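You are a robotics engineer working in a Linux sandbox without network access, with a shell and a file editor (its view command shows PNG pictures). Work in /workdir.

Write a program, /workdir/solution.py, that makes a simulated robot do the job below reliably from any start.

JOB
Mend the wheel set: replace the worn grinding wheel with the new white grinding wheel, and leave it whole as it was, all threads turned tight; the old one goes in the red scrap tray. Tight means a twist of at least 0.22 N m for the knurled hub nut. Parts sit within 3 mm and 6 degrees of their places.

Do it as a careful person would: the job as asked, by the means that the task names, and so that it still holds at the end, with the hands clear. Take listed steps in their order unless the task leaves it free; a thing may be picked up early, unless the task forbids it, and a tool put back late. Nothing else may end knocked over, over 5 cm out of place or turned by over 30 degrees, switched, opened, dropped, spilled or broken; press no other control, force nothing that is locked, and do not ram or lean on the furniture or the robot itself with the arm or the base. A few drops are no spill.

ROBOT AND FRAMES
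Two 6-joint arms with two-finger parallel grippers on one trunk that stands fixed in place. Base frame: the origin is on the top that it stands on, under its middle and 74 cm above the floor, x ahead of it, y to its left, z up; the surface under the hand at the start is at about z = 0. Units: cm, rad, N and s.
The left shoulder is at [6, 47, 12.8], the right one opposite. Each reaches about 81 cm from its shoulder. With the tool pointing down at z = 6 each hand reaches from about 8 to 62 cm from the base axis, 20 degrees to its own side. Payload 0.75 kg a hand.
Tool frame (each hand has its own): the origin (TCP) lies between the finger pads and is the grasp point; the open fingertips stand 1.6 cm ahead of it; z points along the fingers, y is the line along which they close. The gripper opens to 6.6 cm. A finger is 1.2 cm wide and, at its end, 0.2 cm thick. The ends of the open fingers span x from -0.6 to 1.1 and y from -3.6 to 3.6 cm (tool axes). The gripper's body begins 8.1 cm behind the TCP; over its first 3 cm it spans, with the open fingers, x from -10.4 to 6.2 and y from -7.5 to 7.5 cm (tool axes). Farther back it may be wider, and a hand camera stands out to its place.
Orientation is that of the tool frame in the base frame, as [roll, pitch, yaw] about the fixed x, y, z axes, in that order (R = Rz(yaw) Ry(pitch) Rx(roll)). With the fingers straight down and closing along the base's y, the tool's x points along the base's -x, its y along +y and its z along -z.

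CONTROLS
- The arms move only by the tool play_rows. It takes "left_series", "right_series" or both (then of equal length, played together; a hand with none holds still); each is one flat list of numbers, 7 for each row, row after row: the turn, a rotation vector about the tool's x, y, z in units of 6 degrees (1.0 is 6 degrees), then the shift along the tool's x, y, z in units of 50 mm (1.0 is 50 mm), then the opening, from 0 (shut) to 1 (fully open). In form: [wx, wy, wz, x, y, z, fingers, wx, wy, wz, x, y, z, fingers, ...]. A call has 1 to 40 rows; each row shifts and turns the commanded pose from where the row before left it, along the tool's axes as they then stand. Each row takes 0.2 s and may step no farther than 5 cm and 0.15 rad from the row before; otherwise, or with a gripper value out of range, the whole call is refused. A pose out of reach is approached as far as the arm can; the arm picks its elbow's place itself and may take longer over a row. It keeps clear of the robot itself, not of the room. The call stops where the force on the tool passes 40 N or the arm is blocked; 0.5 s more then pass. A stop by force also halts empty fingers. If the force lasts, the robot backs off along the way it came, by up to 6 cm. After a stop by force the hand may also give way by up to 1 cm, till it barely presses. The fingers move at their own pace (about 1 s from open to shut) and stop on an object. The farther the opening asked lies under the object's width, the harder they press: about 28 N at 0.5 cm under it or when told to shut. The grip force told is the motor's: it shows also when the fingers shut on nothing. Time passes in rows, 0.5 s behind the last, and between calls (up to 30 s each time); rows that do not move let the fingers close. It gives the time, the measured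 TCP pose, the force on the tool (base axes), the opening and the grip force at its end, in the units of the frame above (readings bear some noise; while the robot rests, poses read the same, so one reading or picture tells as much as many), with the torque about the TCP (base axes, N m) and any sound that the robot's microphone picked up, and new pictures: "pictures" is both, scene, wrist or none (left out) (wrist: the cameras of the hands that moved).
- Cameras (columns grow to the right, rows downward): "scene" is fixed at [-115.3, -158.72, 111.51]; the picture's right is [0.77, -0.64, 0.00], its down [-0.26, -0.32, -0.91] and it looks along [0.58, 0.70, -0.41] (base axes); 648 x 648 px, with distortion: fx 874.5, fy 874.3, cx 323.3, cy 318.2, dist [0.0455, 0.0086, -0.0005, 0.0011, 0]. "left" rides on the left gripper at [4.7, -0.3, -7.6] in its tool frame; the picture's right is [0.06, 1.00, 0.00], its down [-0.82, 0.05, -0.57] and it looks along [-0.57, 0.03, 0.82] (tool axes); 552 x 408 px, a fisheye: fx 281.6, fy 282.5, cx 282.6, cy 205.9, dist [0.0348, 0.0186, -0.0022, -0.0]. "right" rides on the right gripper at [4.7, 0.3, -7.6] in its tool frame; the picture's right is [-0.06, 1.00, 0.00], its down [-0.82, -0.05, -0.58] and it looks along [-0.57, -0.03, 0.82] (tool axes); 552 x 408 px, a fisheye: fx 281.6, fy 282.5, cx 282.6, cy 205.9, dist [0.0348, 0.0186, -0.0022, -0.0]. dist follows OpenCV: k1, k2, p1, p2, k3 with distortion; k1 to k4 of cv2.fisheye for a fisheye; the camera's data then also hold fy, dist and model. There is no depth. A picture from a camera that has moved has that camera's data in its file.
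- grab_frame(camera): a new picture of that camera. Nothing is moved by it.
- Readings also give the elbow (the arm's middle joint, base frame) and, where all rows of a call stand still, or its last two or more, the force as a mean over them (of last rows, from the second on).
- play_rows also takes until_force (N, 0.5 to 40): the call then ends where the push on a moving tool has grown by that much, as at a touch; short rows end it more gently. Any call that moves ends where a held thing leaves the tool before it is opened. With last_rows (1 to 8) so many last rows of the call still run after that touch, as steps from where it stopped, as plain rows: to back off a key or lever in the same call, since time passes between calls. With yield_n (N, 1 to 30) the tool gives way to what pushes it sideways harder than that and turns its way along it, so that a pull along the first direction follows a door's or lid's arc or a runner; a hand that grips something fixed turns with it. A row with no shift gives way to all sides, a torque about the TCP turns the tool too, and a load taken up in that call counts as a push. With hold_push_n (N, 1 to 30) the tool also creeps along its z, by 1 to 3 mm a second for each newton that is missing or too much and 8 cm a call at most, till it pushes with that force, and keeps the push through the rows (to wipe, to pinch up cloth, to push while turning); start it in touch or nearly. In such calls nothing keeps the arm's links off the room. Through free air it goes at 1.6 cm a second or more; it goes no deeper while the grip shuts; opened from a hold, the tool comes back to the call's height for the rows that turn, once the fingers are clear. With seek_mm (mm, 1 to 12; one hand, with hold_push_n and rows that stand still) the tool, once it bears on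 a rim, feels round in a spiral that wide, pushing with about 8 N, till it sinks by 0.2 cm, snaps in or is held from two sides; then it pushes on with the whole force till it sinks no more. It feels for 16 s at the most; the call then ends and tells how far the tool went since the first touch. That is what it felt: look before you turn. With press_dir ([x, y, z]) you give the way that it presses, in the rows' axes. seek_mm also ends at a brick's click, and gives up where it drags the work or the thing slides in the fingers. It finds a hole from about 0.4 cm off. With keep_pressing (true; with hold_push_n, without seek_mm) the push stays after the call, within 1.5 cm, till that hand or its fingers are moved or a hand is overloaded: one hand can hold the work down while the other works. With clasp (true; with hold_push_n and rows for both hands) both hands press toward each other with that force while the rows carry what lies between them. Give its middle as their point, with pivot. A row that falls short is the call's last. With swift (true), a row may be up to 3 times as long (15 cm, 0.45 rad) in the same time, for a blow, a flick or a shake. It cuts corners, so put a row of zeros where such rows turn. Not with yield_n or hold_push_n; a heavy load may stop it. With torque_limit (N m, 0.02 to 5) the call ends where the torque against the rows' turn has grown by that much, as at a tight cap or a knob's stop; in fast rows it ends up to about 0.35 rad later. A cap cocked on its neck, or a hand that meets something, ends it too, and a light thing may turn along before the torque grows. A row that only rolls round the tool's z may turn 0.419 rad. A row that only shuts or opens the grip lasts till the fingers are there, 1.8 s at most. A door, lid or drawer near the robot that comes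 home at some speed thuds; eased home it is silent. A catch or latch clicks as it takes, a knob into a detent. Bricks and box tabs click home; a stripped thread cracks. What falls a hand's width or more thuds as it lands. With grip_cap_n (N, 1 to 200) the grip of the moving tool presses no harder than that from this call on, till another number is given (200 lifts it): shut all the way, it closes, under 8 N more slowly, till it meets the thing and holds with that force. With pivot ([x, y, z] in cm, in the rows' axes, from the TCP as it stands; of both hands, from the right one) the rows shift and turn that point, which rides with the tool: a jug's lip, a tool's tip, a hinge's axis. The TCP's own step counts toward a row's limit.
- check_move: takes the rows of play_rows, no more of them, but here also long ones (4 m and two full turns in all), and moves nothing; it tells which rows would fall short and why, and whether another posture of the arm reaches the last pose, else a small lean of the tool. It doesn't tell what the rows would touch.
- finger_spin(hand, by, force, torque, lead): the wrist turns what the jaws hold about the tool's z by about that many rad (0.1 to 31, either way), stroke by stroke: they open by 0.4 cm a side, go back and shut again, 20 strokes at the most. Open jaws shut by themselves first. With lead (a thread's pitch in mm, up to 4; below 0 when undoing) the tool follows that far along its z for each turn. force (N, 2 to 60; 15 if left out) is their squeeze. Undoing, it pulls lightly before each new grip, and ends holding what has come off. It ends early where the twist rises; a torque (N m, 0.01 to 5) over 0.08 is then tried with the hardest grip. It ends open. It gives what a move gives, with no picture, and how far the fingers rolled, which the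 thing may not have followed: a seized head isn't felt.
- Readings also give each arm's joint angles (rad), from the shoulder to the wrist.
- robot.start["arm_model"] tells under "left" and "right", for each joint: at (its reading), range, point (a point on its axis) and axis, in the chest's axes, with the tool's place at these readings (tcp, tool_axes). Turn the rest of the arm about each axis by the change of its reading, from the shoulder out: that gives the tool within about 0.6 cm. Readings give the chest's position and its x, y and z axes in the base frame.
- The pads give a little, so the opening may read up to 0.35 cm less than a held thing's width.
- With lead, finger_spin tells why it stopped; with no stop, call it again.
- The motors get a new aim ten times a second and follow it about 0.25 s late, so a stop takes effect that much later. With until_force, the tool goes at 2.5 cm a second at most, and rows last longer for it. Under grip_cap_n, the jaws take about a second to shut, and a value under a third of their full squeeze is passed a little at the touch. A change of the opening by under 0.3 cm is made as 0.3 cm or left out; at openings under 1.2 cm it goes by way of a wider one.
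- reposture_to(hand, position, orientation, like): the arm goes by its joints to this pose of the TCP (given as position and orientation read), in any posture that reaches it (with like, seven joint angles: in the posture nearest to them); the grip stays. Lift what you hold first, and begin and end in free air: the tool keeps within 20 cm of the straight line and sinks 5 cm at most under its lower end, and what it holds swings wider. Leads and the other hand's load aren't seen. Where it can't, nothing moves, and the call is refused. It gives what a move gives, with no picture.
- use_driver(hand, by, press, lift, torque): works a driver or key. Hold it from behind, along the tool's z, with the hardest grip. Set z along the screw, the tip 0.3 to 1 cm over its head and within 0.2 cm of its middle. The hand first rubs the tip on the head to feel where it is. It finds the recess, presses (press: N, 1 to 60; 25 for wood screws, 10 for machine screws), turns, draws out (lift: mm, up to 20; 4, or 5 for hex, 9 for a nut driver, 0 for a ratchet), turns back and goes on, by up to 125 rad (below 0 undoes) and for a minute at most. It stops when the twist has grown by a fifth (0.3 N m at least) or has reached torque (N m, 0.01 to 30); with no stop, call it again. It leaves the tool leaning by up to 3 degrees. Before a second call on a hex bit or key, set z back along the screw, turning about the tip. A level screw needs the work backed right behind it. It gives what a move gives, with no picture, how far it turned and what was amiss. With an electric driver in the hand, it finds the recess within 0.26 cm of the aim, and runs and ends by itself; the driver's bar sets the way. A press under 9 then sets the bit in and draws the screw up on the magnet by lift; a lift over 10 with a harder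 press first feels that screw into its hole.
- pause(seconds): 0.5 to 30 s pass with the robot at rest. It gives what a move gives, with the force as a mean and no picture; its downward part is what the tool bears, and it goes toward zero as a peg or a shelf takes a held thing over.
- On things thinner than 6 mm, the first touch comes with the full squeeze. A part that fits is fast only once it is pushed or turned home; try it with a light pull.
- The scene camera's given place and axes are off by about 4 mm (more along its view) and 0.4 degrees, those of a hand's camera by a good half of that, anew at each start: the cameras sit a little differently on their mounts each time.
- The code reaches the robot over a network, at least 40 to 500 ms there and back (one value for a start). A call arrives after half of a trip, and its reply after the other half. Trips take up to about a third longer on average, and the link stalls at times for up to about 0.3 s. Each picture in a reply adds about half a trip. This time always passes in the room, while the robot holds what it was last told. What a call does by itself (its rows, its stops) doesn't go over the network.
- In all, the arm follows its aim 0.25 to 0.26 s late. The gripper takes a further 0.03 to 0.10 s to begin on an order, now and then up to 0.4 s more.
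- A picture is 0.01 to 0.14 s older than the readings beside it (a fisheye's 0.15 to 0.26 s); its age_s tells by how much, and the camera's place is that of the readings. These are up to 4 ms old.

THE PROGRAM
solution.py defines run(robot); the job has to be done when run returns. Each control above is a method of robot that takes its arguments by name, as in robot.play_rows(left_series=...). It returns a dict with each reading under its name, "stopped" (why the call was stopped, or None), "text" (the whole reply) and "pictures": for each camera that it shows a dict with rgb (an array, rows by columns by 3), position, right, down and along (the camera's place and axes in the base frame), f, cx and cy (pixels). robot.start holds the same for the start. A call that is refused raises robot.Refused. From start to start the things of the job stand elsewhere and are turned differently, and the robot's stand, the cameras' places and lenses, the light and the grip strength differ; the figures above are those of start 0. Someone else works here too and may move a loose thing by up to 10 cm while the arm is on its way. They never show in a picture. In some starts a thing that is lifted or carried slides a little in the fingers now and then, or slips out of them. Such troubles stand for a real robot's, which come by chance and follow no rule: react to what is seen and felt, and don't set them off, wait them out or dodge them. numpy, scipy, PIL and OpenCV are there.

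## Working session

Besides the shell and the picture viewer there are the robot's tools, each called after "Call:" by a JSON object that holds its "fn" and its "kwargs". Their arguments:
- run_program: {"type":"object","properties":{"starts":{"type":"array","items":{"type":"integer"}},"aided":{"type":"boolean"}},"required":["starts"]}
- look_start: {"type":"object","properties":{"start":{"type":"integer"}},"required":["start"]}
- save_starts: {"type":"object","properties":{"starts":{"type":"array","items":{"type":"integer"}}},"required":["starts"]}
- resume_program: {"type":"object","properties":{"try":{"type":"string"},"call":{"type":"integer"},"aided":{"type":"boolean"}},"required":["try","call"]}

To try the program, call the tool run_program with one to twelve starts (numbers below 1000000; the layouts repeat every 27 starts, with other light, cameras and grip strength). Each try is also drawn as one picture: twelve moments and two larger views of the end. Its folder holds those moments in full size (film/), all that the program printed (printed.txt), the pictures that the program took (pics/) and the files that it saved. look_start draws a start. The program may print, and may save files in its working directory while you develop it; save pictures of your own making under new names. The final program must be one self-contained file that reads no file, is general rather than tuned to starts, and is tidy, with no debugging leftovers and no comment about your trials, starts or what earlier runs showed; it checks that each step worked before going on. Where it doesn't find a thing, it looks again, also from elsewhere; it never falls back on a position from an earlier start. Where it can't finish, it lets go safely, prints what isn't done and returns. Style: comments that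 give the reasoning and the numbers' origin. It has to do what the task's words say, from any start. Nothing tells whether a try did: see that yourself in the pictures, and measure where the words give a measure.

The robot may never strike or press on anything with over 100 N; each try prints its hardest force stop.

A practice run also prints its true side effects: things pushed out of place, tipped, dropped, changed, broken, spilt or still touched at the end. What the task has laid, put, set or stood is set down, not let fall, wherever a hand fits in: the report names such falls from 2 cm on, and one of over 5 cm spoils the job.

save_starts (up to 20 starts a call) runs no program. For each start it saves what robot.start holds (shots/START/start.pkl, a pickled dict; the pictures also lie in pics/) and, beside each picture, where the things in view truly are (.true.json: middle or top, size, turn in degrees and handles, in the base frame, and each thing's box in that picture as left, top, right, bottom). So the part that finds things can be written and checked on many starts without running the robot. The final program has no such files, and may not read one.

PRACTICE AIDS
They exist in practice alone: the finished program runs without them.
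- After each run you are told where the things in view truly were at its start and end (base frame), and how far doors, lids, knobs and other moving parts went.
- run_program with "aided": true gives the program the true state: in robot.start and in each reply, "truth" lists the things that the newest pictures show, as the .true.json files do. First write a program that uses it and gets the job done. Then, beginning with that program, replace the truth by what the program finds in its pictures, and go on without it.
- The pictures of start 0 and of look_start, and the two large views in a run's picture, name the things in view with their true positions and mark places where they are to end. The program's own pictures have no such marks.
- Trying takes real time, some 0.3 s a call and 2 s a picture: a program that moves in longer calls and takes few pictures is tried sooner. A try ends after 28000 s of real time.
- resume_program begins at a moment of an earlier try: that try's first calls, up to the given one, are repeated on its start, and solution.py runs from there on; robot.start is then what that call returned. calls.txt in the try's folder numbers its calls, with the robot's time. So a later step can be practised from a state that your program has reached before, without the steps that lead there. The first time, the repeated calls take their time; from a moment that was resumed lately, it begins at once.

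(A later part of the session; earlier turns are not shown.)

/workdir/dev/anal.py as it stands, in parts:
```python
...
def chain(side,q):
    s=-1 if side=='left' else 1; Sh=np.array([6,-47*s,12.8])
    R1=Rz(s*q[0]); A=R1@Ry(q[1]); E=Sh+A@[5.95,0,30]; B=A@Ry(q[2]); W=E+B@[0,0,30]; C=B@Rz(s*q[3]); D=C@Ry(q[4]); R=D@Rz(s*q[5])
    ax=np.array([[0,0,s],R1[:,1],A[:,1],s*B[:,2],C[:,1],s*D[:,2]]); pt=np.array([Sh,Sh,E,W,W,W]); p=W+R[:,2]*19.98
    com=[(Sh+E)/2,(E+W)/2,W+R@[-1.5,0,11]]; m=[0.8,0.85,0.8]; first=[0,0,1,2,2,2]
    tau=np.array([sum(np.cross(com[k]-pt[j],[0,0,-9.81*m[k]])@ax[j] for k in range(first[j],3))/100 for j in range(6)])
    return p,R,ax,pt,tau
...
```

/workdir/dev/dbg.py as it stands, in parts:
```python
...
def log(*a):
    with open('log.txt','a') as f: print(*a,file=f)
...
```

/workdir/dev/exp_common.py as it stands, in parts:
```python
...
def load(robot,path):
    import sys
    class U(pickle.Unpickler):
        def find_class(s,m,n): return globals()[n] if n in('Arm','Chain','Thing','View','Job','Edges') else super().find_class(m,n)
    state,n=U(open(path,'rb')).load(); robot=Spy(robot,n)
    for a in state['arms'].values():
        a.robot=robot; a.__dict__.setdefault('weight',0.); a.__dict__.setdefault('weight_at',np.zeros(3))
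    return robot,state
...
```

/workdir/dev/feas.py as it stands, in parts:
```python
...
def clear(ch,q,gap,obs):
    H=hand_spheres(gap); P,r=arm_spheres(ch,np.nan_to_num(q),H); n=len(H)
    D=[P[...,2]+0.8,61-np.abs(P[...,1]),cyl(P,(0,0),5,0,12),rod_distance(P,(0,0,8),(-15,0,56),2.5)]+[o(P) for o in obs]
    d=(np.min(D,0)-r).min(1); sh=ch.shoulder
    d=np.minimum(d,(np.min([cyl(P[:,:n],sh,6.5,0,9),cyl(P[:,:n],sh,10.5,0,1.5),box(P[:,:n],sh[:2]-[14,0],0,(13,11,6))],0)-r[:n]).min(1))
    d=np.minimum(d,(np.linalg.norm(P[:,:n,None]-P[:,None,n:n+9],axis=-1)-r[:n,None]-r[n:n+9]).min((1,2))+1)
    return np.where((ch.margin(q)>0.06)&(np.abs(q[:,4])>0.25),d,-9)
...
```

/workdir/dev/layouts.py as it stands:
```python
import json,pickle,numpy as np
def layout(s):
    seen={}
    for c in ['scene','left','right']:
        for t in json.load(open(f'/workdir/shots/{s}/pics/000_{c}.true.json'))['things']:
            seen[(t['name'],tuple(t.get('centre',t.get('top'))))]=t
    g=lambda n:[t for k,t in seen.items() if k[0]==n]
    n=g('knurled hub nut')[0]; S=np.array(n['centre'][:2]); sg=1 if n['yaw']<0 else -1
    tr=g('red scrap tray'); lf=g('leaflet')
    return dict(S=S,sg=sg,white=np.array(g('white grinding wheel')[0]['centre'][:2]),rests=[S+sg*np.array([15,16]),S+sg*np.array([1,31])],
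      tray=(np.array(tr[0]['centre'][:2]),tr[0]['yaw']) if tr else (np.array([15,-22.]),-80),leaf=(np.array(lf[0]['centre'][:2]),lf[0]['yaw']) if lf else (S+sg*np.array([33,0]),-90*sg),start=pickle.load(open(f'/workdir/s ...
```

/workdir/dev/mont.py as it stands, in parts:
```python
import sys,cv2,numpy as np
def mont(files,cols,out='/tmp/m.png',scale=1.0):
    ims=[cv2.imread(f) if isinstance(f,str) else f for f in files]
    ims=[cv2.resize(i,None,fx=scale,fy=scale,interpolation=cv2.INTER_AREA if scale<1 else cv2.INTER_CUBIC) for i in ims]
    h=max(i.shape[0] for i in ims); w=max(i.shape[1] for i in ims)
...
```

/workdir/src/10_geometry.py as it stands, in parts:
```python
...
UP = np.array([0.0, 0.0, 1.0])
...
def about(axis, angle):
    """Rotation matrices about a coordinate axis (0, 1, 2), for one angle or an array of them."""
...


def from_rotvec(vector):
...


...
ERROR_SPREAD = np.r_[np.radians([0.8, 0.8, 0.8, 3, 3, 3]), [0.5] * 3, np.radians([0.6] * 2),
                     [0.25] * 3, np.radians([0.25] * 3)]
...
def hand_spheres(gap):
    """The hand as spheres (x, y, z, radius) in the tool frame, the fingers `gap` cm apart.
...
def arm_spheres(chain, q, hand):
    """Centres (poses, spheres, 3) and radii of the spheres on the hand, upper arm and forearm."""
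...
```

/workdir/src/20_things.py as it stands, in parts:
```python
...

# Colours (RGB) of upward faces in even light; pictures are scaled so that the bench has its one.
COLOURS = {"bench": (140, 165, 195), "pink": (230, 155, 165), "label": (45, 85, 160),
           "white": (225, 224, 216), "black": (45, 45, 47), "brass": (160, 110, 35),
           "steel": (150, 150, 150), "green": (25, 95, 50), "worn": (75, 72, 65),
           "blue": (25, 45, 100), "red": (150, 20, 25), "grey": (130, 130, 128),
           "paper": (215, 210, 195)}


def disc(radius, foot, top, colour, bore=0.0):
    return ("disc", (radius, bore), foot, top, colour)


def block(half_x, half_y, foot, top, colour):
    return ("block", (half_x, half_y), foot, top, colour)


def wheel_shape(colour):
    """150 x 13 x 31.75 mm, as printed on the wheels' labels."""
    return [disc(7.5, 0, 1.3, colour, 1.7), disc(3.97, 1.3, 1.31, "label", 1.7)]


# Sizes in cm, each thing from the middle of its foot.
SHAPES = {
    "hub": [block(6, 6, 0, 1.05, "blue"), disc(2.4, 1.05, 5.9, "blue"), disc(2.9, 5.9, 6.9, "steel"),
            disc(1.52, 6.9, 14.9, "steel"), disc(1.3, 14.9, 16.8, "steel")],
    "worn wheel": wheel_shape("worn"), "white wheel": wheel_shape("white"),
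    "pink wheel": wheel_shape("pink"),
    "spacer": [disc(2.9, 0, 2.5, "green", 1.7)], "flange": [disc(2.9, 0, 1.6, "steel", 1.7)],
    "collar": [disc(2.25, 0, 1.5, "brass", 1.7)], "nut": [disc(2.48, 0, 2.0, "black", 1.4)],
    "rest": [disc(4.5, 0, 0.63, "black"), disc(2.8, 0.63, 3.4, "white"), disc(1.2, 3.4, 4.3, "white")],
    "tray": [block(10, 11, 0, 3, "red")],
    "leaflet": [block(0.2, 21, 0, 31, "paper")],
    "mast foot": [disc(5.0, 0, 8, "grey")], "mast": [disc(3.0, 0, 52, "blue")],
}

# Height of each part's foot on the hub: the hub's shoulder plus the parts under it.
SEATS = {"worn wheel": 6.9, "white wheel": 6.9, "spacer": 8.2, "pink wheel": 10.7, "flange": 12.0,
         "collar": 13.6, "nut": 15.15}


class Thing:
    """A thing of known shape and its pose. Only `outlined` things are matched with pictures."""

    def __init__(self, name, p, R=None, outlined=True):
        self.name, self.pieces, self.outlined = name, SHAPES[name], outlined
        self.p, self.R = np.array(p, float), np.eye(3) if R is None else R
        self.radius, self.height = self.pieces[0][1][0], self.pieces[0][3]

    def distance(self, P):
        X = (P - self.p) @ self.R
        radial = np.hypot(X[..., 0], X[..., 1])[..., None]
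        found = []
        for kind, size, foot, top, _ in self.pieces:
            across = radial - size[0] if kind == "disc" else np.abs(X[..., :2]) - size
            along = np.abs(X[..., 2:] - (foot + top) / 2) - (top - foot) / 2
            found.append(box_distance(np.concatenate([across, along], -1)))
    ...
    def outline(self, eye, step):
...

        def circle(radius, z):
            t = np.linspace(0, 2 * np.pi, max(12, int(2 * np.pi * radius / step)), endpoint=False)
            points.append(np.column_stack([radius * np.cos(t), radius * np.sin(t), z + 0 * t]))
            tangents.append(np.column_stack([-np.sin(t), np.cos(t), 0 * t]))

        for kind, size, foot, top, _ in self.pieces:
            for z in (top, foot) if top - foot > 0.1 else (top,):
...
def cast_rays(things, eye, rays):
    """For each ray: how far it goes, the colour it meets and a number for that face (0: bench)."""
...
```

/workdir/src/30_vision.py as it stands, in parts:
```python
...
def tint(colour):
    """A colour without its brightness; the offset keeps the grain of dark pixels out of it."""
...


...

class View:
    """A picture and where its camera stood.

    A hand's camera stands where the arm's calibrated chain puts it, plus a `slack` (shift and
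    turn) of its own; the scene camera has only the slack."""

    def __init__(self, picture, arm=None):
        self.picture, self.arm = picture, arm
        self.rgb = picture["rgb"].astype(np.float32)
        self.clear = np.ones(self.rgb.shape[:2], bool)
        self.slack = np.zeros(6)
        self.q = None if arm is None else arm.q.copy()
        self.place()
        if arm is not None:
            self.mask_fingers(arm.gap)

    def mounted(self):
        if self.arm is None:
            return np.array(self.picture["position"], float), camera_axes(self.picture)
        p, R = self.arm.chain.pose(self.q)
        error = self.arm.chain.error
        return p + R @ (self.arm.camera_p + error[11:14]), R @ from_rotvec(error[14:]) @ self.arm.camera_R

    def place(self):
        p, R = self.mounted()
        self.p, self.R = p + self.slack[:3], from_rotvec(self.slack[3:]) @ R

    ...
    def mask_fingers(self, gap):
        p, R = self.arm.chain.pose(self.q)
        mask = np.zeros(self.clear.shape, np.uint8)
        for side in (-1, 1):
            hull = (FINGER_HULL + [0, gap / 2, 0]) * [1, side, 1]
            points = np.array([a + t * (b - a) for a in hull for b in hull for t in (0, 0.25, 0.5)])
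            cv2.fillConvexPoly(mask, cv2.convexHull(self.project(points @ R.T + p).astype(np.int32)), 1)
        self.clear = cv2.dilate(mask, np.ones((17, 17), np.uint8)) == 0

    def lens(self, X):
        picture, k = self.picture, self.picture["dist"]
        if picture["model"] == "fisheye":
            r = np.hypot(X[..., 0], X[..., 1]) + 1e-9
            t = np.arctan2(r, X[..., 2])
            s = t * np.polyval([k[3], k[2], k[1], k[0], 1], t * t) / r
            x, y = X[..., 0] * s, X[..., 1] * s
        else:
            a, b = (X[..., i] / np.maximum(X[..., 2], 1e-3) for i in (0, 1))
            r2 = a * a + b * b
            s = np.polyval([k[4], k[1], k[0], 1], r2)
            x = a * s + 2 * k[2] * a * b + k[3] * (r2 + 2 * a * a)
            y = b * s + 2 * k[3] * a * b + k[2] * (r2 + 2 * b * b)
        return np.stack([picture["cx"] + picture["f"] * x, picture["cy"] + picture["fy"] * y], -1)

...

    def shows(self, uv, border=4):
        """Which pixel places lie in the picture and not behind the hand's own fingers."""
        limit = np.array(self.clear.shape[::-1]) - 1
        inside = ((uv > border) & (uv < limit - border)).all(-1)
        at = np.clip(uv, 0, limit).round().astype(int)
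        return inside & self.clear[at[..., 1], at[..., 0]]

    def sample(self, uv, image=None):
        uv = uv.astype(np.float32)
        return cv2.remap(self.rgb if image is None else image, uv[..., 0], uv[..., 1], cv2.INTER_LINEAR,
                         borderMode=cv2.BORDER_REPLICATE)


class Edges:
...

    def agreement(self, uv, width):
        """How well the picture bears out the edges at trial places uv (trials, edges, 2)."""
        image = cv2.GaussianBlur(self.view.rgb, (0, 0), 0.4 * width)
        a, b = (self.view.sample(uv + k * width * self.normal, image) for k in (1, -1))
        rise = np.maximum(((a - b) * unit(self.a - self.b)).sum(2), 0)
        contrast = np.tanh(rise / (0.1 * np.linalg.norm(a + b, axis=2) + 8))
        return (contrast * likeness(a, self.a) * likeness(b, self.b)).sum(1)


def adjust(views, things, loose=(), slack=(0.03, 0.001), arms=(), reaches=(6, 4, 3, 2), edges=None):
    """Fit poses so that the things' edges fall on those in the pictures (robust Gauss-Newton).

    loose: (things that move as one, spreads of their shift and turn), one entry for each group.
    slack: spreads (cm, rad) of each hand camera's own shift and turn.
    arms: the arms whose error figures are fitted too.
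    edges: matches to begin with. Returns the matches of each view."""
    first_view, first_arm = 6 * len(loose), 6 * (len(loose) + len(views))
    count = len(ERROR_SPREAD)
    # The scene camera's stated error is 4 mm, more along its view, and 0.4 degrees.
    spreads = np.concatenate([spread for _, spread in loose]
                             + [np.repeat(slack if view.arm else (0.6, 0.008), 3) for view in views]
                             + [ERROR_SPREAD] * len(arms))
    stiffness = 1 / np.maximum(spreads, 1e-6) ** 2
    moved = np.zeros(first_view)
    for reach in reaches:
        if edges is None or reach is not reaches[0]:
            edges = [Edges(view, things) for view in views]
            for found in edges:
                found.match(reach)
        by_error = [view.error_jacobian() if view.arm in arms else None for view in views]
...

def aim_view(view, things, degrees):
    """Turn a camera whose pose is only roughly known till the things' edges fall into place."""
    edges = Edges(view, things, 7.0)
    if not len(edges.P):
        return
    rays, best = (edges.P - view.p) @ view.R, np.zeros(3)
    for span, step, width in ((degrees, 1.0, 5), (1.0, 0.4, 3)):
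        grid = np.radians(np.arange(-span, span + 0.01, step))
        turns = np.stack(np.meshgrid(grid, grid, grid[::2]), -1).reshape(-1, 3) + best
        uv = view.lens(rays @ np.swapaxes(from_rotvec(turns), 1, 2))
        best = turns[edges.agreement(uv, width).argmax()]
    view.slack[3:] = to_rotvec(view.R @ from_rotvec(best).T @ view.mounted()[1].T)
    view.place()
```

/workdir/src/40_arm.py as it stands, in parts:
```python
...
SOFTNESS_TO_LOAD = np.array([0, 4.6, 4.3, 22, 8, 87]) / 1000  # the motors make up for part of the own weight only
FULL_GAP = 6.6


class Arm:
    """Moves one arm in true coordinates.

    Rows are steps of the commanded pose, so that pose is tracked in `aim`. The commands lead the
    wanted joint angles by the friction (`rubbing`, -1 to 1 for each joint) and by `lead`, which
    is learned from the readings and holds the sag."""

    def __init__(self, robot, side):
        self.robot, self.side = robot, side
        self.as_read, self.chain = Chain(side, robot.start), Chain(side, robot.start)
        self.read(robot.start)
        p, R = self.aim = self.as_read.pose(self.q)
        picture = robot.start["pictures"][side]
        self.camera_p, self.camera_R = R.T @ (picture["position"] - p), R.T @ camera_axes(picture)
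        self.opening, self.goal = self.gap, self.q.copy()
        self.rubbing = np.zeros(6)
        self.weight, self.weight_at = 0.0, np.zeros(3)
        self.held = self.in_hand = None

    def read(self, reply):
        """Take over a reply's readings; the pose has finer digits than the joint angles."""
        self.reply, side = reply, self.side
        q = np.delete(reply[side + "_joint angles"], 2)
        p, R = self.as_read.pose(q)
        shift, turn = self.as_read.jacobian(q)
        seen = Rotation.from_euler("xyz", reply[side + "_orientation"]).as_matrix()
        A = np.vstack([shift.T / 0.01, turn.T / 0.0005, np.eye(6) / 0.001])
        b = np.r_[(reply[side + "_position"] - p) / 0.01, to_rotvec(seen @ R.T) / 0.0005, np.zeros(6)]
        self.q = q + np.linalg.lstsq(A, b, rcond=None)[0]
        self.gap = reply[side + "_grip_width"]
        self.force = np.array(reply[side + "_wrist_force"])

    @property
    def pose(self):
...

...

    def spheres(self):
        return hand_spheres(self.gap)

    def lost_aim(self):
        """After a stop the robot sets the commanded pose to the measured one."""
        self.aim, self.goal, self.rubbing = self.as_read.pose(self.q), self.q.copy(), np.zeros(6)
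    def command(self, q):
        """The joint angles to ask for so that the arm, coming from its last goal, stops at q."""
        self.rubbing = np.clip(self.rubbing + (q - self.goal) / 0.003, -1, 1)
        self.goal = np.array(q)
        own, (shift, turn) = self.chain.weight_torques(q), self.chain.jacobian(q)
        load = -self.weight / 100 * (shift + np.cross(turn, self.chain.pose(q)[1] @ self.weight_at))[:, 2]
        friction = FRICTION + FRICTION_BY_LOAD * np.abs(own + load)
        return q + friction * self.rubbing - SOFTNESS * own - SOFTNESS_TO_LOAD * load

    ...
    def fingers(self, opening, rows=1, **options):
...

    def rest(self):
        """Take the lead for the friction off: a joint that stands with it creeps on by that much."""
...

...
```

```bash
cd /workdir; python3 - <<'E'
import re
s=open('src/20_things.py').read()
a=s.index('# Colours (RGB)'); b=s.index('class Thing:')
new='''# Colours (RGB) of upward faces in even light; pictures are scaled so that the bench has its one.
COLOURS = {"bench": (140, 165, 195), "pink": (230, 155, 165), "label": (50, 85, 160),
           "white": (225, 224, 216), "black": (48, 48, 50), "brass": (150, 115, 40),
           "steel": (120, 120, 120), "green": (28, 90, 50), "tan": (170, 168, 158),
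           "soot": (75, 75, 76), "faded": (90, 105, 135), "blue": (25, 45, 100),
           "red": (155, 22, 26), "grey": (130, 130, 128), "paper": (215, 210, 200)}


def disc(radius, foot, top, colour, bore=0.0):
    return ("disc", (radius, bore), foot, top, colour)


def block(half_x, half_y, foot, top, colour):
    return ("block", (half_x, half_y), foot, top, colour)


def wheel_shape(colour):
    """150 x 13 x 31.75 mm, as printed on the wheels' labels."""
    return [disc(7.5, 0, 1.3, colour, 1.7), disc(3.97, 1.3, 1.31, "label", 1.7)]


# Sizes in cm as measured in pictures, each thing from the middle of its foot. The leaflet's
# block is thicker and wider than its sheet, since it is placed less exactly than the rest.
SHAPES = {
    "hub": [block(6, 6, 0, 1.05, "blue"), disc(2.4, 1.05, 5.9, "blue"), disc(2.9, 5.9, 6.9, "steel"),
            disc(1.52, 6.9, 14.9, "steel"), disc(1.3, 14.9, 16.65, "steel")],
    "worn wheel": [disc(7.5, 0, 1.3, "soot", 1.7), disc(6.85, 1.3, 1.305, "tan", 1.7),
                   disc(3.97, 1.3, 1.31, "faded", 1.7)],
    "white wheel": wheel_shape("white"), "pink wheel": wheel_shape("pink"),
    "spacer": [disc(2.9, 0, 2.5, "green", 1.7)], "flange": [disc(2.9, 0, 1.6, "steel", 1.7)],
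    "collar": [disc(2.25, 0, 1.5, "brass", 1.7)], "nut": [disc(2.48, 0, 2.0, "black", 1.4)],
    "rest": [disc(4.5, 0, 0.63, "black"), disc(2.8, 0.63, 3.4, "white"), disc(1.2, 3.4, 4.3, "white")],
    "tray": [block(10, 11, 0, 3, "red")],
    "leaflet": [block(1.5, 22, 0, 32, "paper")],
    "mast foot": [disc(5.0, 0, 8, "grey")], "mast": [disc(3.0, 0, 52, "blue")],
}

# Height of each part's foot on the hub: the hub's shoulder plus the parts under it.
SEATS = {"worn wheel": 6.9, "white wheel": 6.9, "spacer": 8.2, "pink wheel": 10.7, "flange": 12.0,
         "collar": 13.6, "nut": 15.15}
SPINDLE_TIP = 16.65
ON_REST, IN_TRAY = 3.4, 0.4  # heights of a wheel's foot there


def circle(radius, z, count=16):
    t = np.linspace(0, 2 * np.pi, count, endpoint=False)
    return np.column_stack([radius * np.cos(t), radius * np.sin(t), z + 0 * t])


def rectangle(half_x, half_y, z):
    points = circle(1, z, 24)
    points[:, :2] *= [half_x, half_y] / np.abs(points[:, :2]).max(1, keepdims=True)
    return points


def sheet(ys, zs, x=0.0):
    return np.array([(x, y, z) for y in ys for z in zs])


def wheel_marks(colour):
    return [(circle(7.0, 1.3), colour, True), (circle(4.6, 1.3), colour, True),
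            (circle(3.5, 1.3), "label", True), (circle(8.5, 0.65), colour, False)]


def ring_marks(name):
    _, (radius, bore), _, top, colour = SHAPES[name][0]
    return [(circle((radius + bore) / 2, top), colour, True), (circle(radius + 1.0, top / 2), colour, False)]


# How a thing is recognised: groups of points on and around it that must, or must not, have a colour.
MARKS = {
    "pink wheel": wheel_marks("pink"), "white wheel": wheel_marks("white"),
    "worn wheel": [(circle(7.2, 1.3), "soot", True), (circle(6.2, 1.3), "tan", True),
                   (circle(4.6, 1.3), "tan", True), (circle(3.4, 1.3), "faded", True)],
    **{name: ring_marks(name) for name in ("spacer", "flange", "collar", "nut")},
    "rest": [(circle(2.1, 3.4), "white", True), (circle(3.9, 0.63), "black", True),
             (circle(5.4, 0), "black", False)],
    "tray": [(rectangle(9.2, 10.2, 2.5), "red", True), (rectangle(11.3, 12.3, 1.5), "red", False)],
    "leaflet": [(sheet((-20, 20), np.arange(2, 30, 3)), "paper", True),
                (sheet(np.arange(-18, 19, 3), (1.0, 29.5)), "paper", True),
                (sheet((-22.5, 22.5), np.arange(1, 14, 2)), "paper", False),
                (sheet(np.arange(-18, 19, 3), (-0.8,), -1.3), "bench", True)],
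}


'''
s=s[:a]+new+s[b:]
s=s.replace('''    """A thing of known shape and its pose. Only `outlined` things are matched with pictures."""

    def __init__(self, name, p, R=None, outlined=True):
        self.name, self.pieces, self.outlined = name, SHAPES[name], outlined
        self.p, self.R = np.array(p, float), np.eye(3) if R is None else R
        self.radius, self.height = self.pieces[0][1][0], self.pieces[0][3]
''','''    """A thing of known shape, its pose, and what it is `on` (None: the bench)."""

    def __init__(self, name, p, R=None, on=None):
        self.name, self.pieces, self.on = name, SHAPES[name], on
        self.p, self.R = np.array(p, float), np.eye(3) if R is None else R
        self.radius, self.height = self.pieces[0][1][0], self.pieces[0][3]
        self.is_wheel = name.endswith("wheel")
        self.outlined = name not in ("leaflet", "mast", "mast foot")  # those shapes are only rough
''')
s=s.replace('''        def circle(radius, z):
            t = np.linspace(0, 2 * np.pi, max(12, int(2 * np.pi * radius / step)), endpoint=False)
            points.append(np.column_stack([radius * np.cos(t), radius * np.sin(t), z + 0 * t]))
            tangents.append(np.column_stack([-np.sin(t), np.cos(t), 0 * t]))

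''','')
s=s.replace('''                        circle(radius, z)
''','''                        points.append(circle(radius, z, max(12, int(2 * np.pi * radius / step))))
                        tangents.append(np.cross(UP, points[-1]) / radius)
''')
open('src/20_things.py','w').write(s)

s=open('src/30_vision.py').read()
a=s.index('class View:'); b=s.index('    def place(self):')
s=s[:a]+'''class View:
    """A picture from a hand. Its camera stands where the arm's calibrated chain puts it, plus a
    `slack` (shift and turn) of its own."""

    def __init__(self, picture, arm):
        self.picture, self.arm, self.q = picture, arm, arm.q.copy()
        self.rgb = picture["rgb"].astype(np.float32)
        self.slack = np.zeros(6)
        self.place()
        self.mask_fingers(arm.gap)
        self.balance()

    def mounted(self):
        p, R = self.arm.chain.pose(self.q)
        error = self.arm.chain.error
        return p + R @ (self.arm.camera_p + error[11:14]), R @ from_rotvec(error[14:]) @ self.arm.camera_R

'''+s[b:]
s=s.replace("mask = np.zeros(self.clear.shape, np.uint8)","mask = np.zeros(self.rgb.shape[:2], np.uint8)")
a=s.index('    def lens(self, X):'); b=s.index('    def shows(')
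s=s[:a]+'''    def balance(self):
        """Take out exposure and colour cast by the bench, the commonest bluish colour between the arms."""
        uv = self.project(np.mgrid[-6:36:1.5, -40:40:1.5, 0:1].reshape(3, -1).T)
        seen = self.sample(uv[None])[0][self.shows(uv)] + 1
        seen = seen[(seen[:, 2] > 1.08 * seen[:, 0]) & (seen[:, 2] < 1.9 * seen[:, 0]) & (seen[:, 1] > 45)]
        if len(seen) > 40:
            self.arm.gain = COLOURS["bench"] / np.median(seen, 0)
        self.rgb *= self.arm.gain
        self.logs = np.log(cv2.GaussianBlur(self.rgb, (0, 0), 0.8) + 12)

    def off_centre(self, angle):
        """The fisheye's distance from the picture's centre, in focal lengths, for an angle off its axis."""
        return angle * np.polyval(np.r_[self.picture["dist"][::-1], 1], angle * angle)

    def project(self, P):
        X, picture = (P - self.p) @ self.R, self.picture
        r = np.hypot(X[..., :1], X[..., 1:2]) + 1e-9
        scale = self.off_centre(np.minimum(np.arctan2(r, X[..., 2:]), 1.6)) / r
        return X[..., :2] * scale * [picture["f"], picture["fy"]] + [picture["cx"], picture["cy"]]

    def depths(self, things):
        """How far each pixel's ray goes till it meets one of the things, for every fourth pixel."""
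        picture, angles = self.picture, np.linspace(0, 1.6, 80)
        v, u = np.mgrid[2:self.rgb.shape[0] + 2:4, 2:self.rgb.shape[1] + 2:4]
        x, y = (u - picture["cx"]) / picture["f"], (v - picture["cy"]) / picture["fy"]
        r = np.hypot(x, y) + 1e-9
        angle = np.interp(r, self.off_centre(angles), angles)
        rays = np.stack([x / r * np.sin(angle), y / r * np.sin(angle), np.cos(angle)], -1) @ self.R.T
        return cast_rays(things, self.p, rays.reshape(-1, 3))[0].reshape(u.shape)

    def coloured(self, name):
        """How much each pixel has a named colour, from 0 to 1; shade and shine are allowed for."""
        expected = np.log(np.add(COLOURS[name], 12.0))
        d = self.logs - expected
        spread = 0.13 + 0.25 * np.hypot(expected[0] - expected[1], expected[2] - expected[1])
        off = (((d[..., 0] - d[..., 1]) ** 2 + (d[..., 2] - d[..., 1]) ** 2) / spread ** 2
               + (d[..., 1] / (1.0 if name in ("steel", "brass") else 0.7)) ** 2)
        return 1 / (1 + off ** 2)

'''+s[b:]
s=s.replace('''    def sample(self, uv, image=None):
        uv = uv.astype(np.float32)
        return cv2.remap(self.rgb if image is None else image, uv[..., 0], uv[..., 1], cv2.INTER_LINEAR,
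                         borderMode=cv2.BORDER_REPLICATE)
''','''    def sample(self, uv):
        uv = uv.astype(np.float32)
        return cv2.remap(self.rgb, uv[..., 0], uv[..., 1], cv2.INTER_LINEAR, borderMode=cv2.BORDER_REPLICATE)


class Search:
    """Looks for a thing in some views by its marks; marks that the `others` hide don't count."""

    def __init__(self, views, thing, others):
        self.views, self.thing, self.marks = views, thing, MARKS[thing.name]
        self.depths = [view.depths([t for t in others if t is not thing]) for view in views]
        self.colours = [{colour: view.coloured(colour) for _, colour, _ in self.marks} for view in views]

    def scores(self, trials):
        """From 0 to 1 for each trial (x, y, z, further turn about the vertical)."""
        trials = np.atleast_2d(trials)
        turns, total = about(2, trials[:, 3]) @ self.thing.R, 1.0
        for points, colour, wanted in self.marks:
            P = trials[:, None, :3] + points @ np.swapaxes(turns, 1, 2)
            good = seen = 0
            for view, depths, colours in zip(self.views, self.depths, self.colours):
                uv = view.project(P)
                shown = view.shows(uv)
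                u, v = np.moveaxis((uv * shown[..., None]).round().astype(int), -1, 0)
                shown &= np.linalg.norm(P - view.p, axis=-1) < depths[v // 4, u // 4] + 1.5
                like = colours[colour][v, u]
                good, seen = good + (shown * (like if wanted else 1 - like)).sum(1), seen + shown.sum(1)
            total = total * good / np.maximum(seen, 0.5 * len(points))  # half of a group has to be in view
        return total ** (1 / len(self.marks))

    def best(self, trials, step, turn=0.0):
        """The best of trials that lie `step` and `turn` apart, refined between them, and its score."""
        for _ in range(4):
            scores = self.scores(trials)
            # The score has a flat top, so take the middle of that.
            found = trials[scores.argmax()]
            near = (np.abs(trials - found) <= [1.01 * step, 1.01 * step, 0.01, 1.01 * turn]).all(1)
            found = trials[near & (scores >= scores.max() - 0.01)].mean(0)
            step, turn = step / 2, turn / 2
            trials = found + np.mgrid[-2:3, -2:3, 0:1, -2:3].reshape(4, -1).T * [step, step, 0, turn]
            trials = np.unique(trials, axis=0)
        return found, scores.max()
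''')
a=s.index('    def agreement('); b=s.index('def adjust(')
s=s[:a].rstrip()+'\n\n\n'+s[b:]
s=s[:s.index('def aim_view(')].rstrip()+'\n'
s=s.replace('''    # The scene camera's stated error is 4 mm, more along its view, and 0.4 degrees.
    spreads = np.concatenate([spread for _, spread in loose]
                             + [np.repeat(slack if view.arm else (0.6, 0.008), 3) for view in views]
                             + [ERROR_SPREAD] * len(arms))''','''    spreads = np.concatenate([spread for _, spread in loose] + [np.repeat(slack, 3)] * len(views)
                             + [ERROR_SPREAD] * len(arms))''')
open('src/30_vision.py','w').write(s)
s=open('src/40_arm.py').read()
s=s.replace("        self.held = self.in_hand = None\n","        self.held = self.in_hand = None\n        self.gain = np.ones(3, np.float32)\n")
open('src/40_arm.py','w').write(s)
E
cat > dev/off.py <<'E'
import sys,pickle,json,glob,time; sys.path.insert(0,'/workdir/dev')
for f in sorted(glob.glob('/workdir/src/*.py')): exec(compile(open(f).read(),f,'exec'))
from layouts import layout
from mont import mont
np.set_printoptions(precision=2,suppress=True,linewidth=200)
class Still:
    def __init__(s,start): s.start=start
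E
cat > dev/t_col.py <<'E'
exec(open('/workdir/dev/off.py').read())
ims=[]
for s in map(int,sys.argv[1:]):
  r=Still(pickle.load(open(f'shots/{s}/start.pkl','rb')))
  for side in('left',):
    A=Arm(r,side); V=View(r.start['pictures'][side],A); print(s,side,A.gain)
    ims.append(np.clip(V.rgb,0,255).astype(np.uint8)[:,:,::-1].copy())
    ims.append((np.dstack([V.coloured('label'),V.coloured('white'),V.coloured('pink')+V.coloured('red')]).clip(0,1)*255).astype(np.uint8))
    ims.append((np.dstack([V.coloured('bench'),V.coloured('black'),V.coloured('paper')])*255).astype(np.uint8))
mont(ims,6,scale=0.58)
E
python3 dev/t_col.py 0 1 2 3 5 6 7 8 10 11 13 17
```

```text
0 left [0.95 1.02 1.07]
1 left [1.35 1.37 1.38]
2 left [1.23 1.33 1.5 ]
3 left [1.13 1.16 1.26]
5 left [0.82 0.89 0.95]
6 left [1.02 1.1  1.19]
7 left [0.81 0.88 0.91]
8 left [1.09 1.19 1.32]
10 left [1.04 1.09 1.17]
11 left [1.19 1.19 1.23]
13 left [0.88 0.98 1.08]
17 left [1.14 1.17 1.23]
```

View /tmp/m.png

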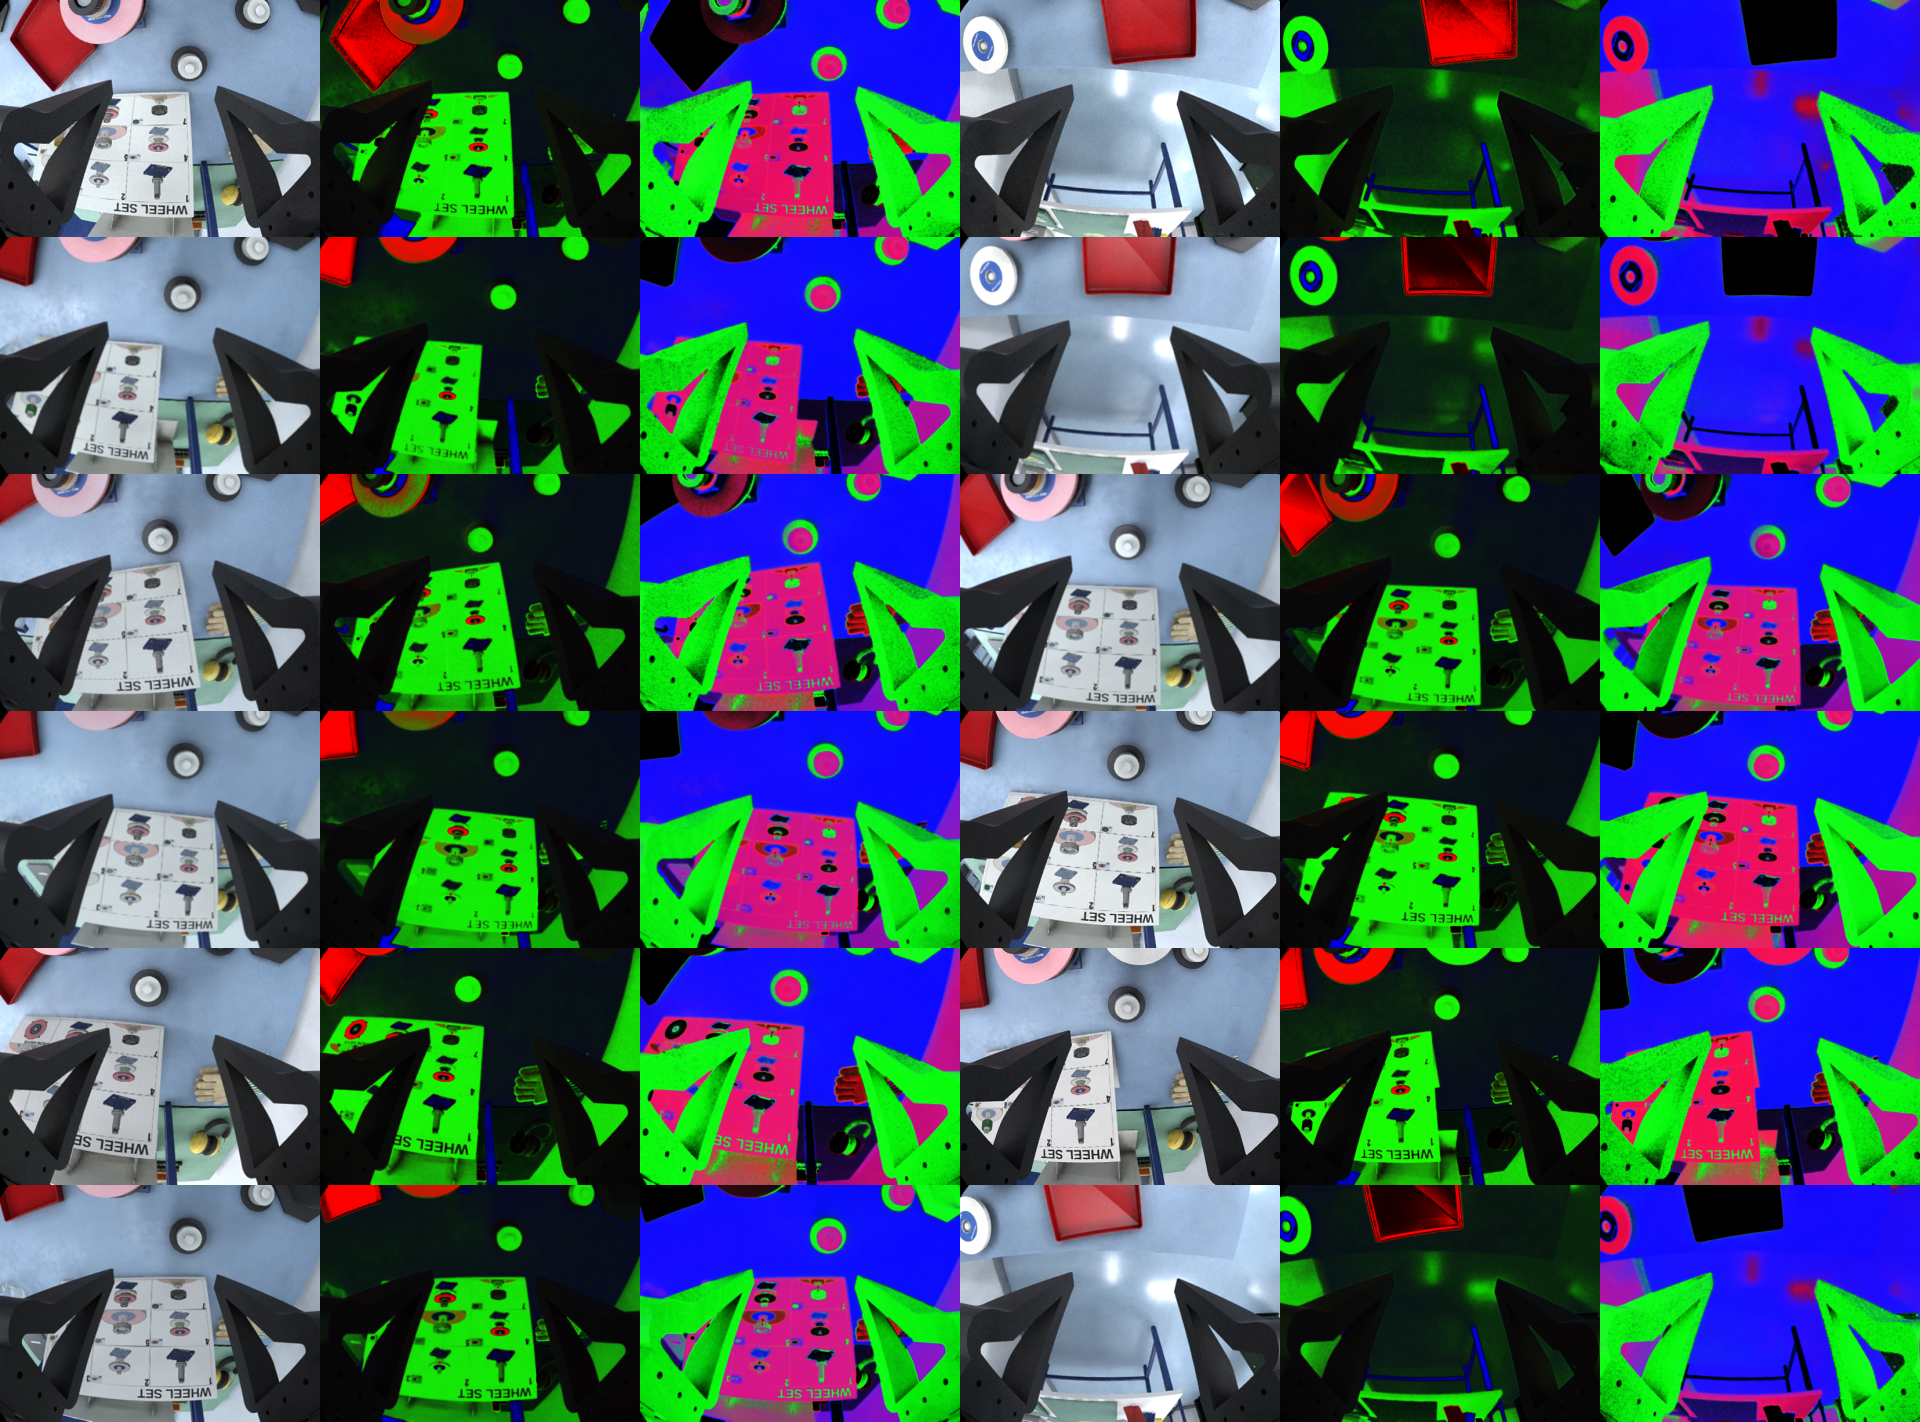

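```bash
cd /workdir; python3 - <<'E'
s=open('src/30_vision.py').read()
s=s.replace("        self.logs = np.log(cv2.GaussianBlur(self.rgb, (0, 0), 0.8) + 12)\n","")
a=s.index("        expected = np.log(np.add(COLOURS[name], 12.0))"); b=s.index("        return 1 / (1 + off ** 2)")
s=s[:a]+'''        seen, expected = cv2.GaussianBlur(self.rgb, (0, 0), 0.8), np.array(COLOURS[name], np.float32)
        spread = 0.065 + 0.33 * np.linalg.norm(tint(expected) - tint(0 * expected))  # strong colours vary more
        brighter = np.log((seen.mean(2) + 20) / (expected.mean() + 20))
        off = (np.square((tint(seen) - tint(expected)) / spread).sum(2)
               + np.square(brighter / (1.0 if name in ("steel", "brass", "red") else 0.65)))
'''+s[b:]
open('src/30_vision.py','w').write(s)
s=open('src/20_things.py').read()
s=s.replace('"pink": (230, 155, 165)','"pink": (226, 160, 175)').replace('"red": (155, 22, 26)','"red": (160, 38, 43)').replace('(-0.8,), -1.3), "bench", True)','(-0.8,), -1.3), "paper", False)')
open('src/20_things.py','w').write(s)

s=open('src/40_arm.py').read()
s=s.replace('''    Rows are steps of the commanded pose, so that pose is tracked in `aim`. The commands lead the
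    wanted joint angles by the friction (`rubbing`, -1 to 1 for each joint) and by `lead`, which
    is learned from the readings and holds the sag."""''','''    Rows are steps of the commanded pose, so that pose is tracked in `aim`. The commands lead the
    wanted joint angles (`goal`) by the friction (`rubbing`, -1 to 1 for each joint) and by the
    sag under the arm's own weight and under a `weight` between the fingers."""''')
s=s.replace('''        self.weight, self.weight_at = 0.0, np.zeros(3)
        self.held = self.in_hand = None
''','''        self.weight = 0.0
        self.held = self.in_hand = None  # the part in the fingers, and its pose in the tool frame
        self.claim = None  # postures that the other arm has to leave room for
''')
s=s.replace("self.chain.pose(q)[1] @ self.weight_at))","PINCH * self.chain.pose(q)[1][:, 2]))")
s=s.replace("FULL_GAP = 6.6\n","FULL_GAP = 6.6\nPINCH = 5.8  # from the TCP to the middle of a wheel held by its rim; the fingers then lap it by 3.3 cm\n")
s=s.replace('''        self.force = np.array(reply[side + "_wrist_force"])
''','''        self.twist = abs(reply[side + "_moment"][2])
''')
s=s.replace('''    def spheres(self):
        return hand_spheres(self.gap)
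''','''    def spheres(self):
        """Where the arm is, or is going to be."""
        P, radii = arm_spheres(self.chain, self.q if self.claim is None else self.claim, hand_spheres(self.gap))
        return P.reshape(1, -1, 3), np.tile(radii, len(P))
''')
open('src/40_arm.py','w').write(s)
E
python3 dev/t_col.py 0 3 5 6 17 25; grep -n "reposture" -r runs/*/log.txt | head
```

```text
0 left [0.95 1.02 1.07]
3 left [1.13 1.16 1.26]
5 left [0.82 0.89 0.95]
6 left [1.02 1.1  1.19]
17 left [1.14 1.17 1.23]
25 left [0.92 0.95 1.01]
```

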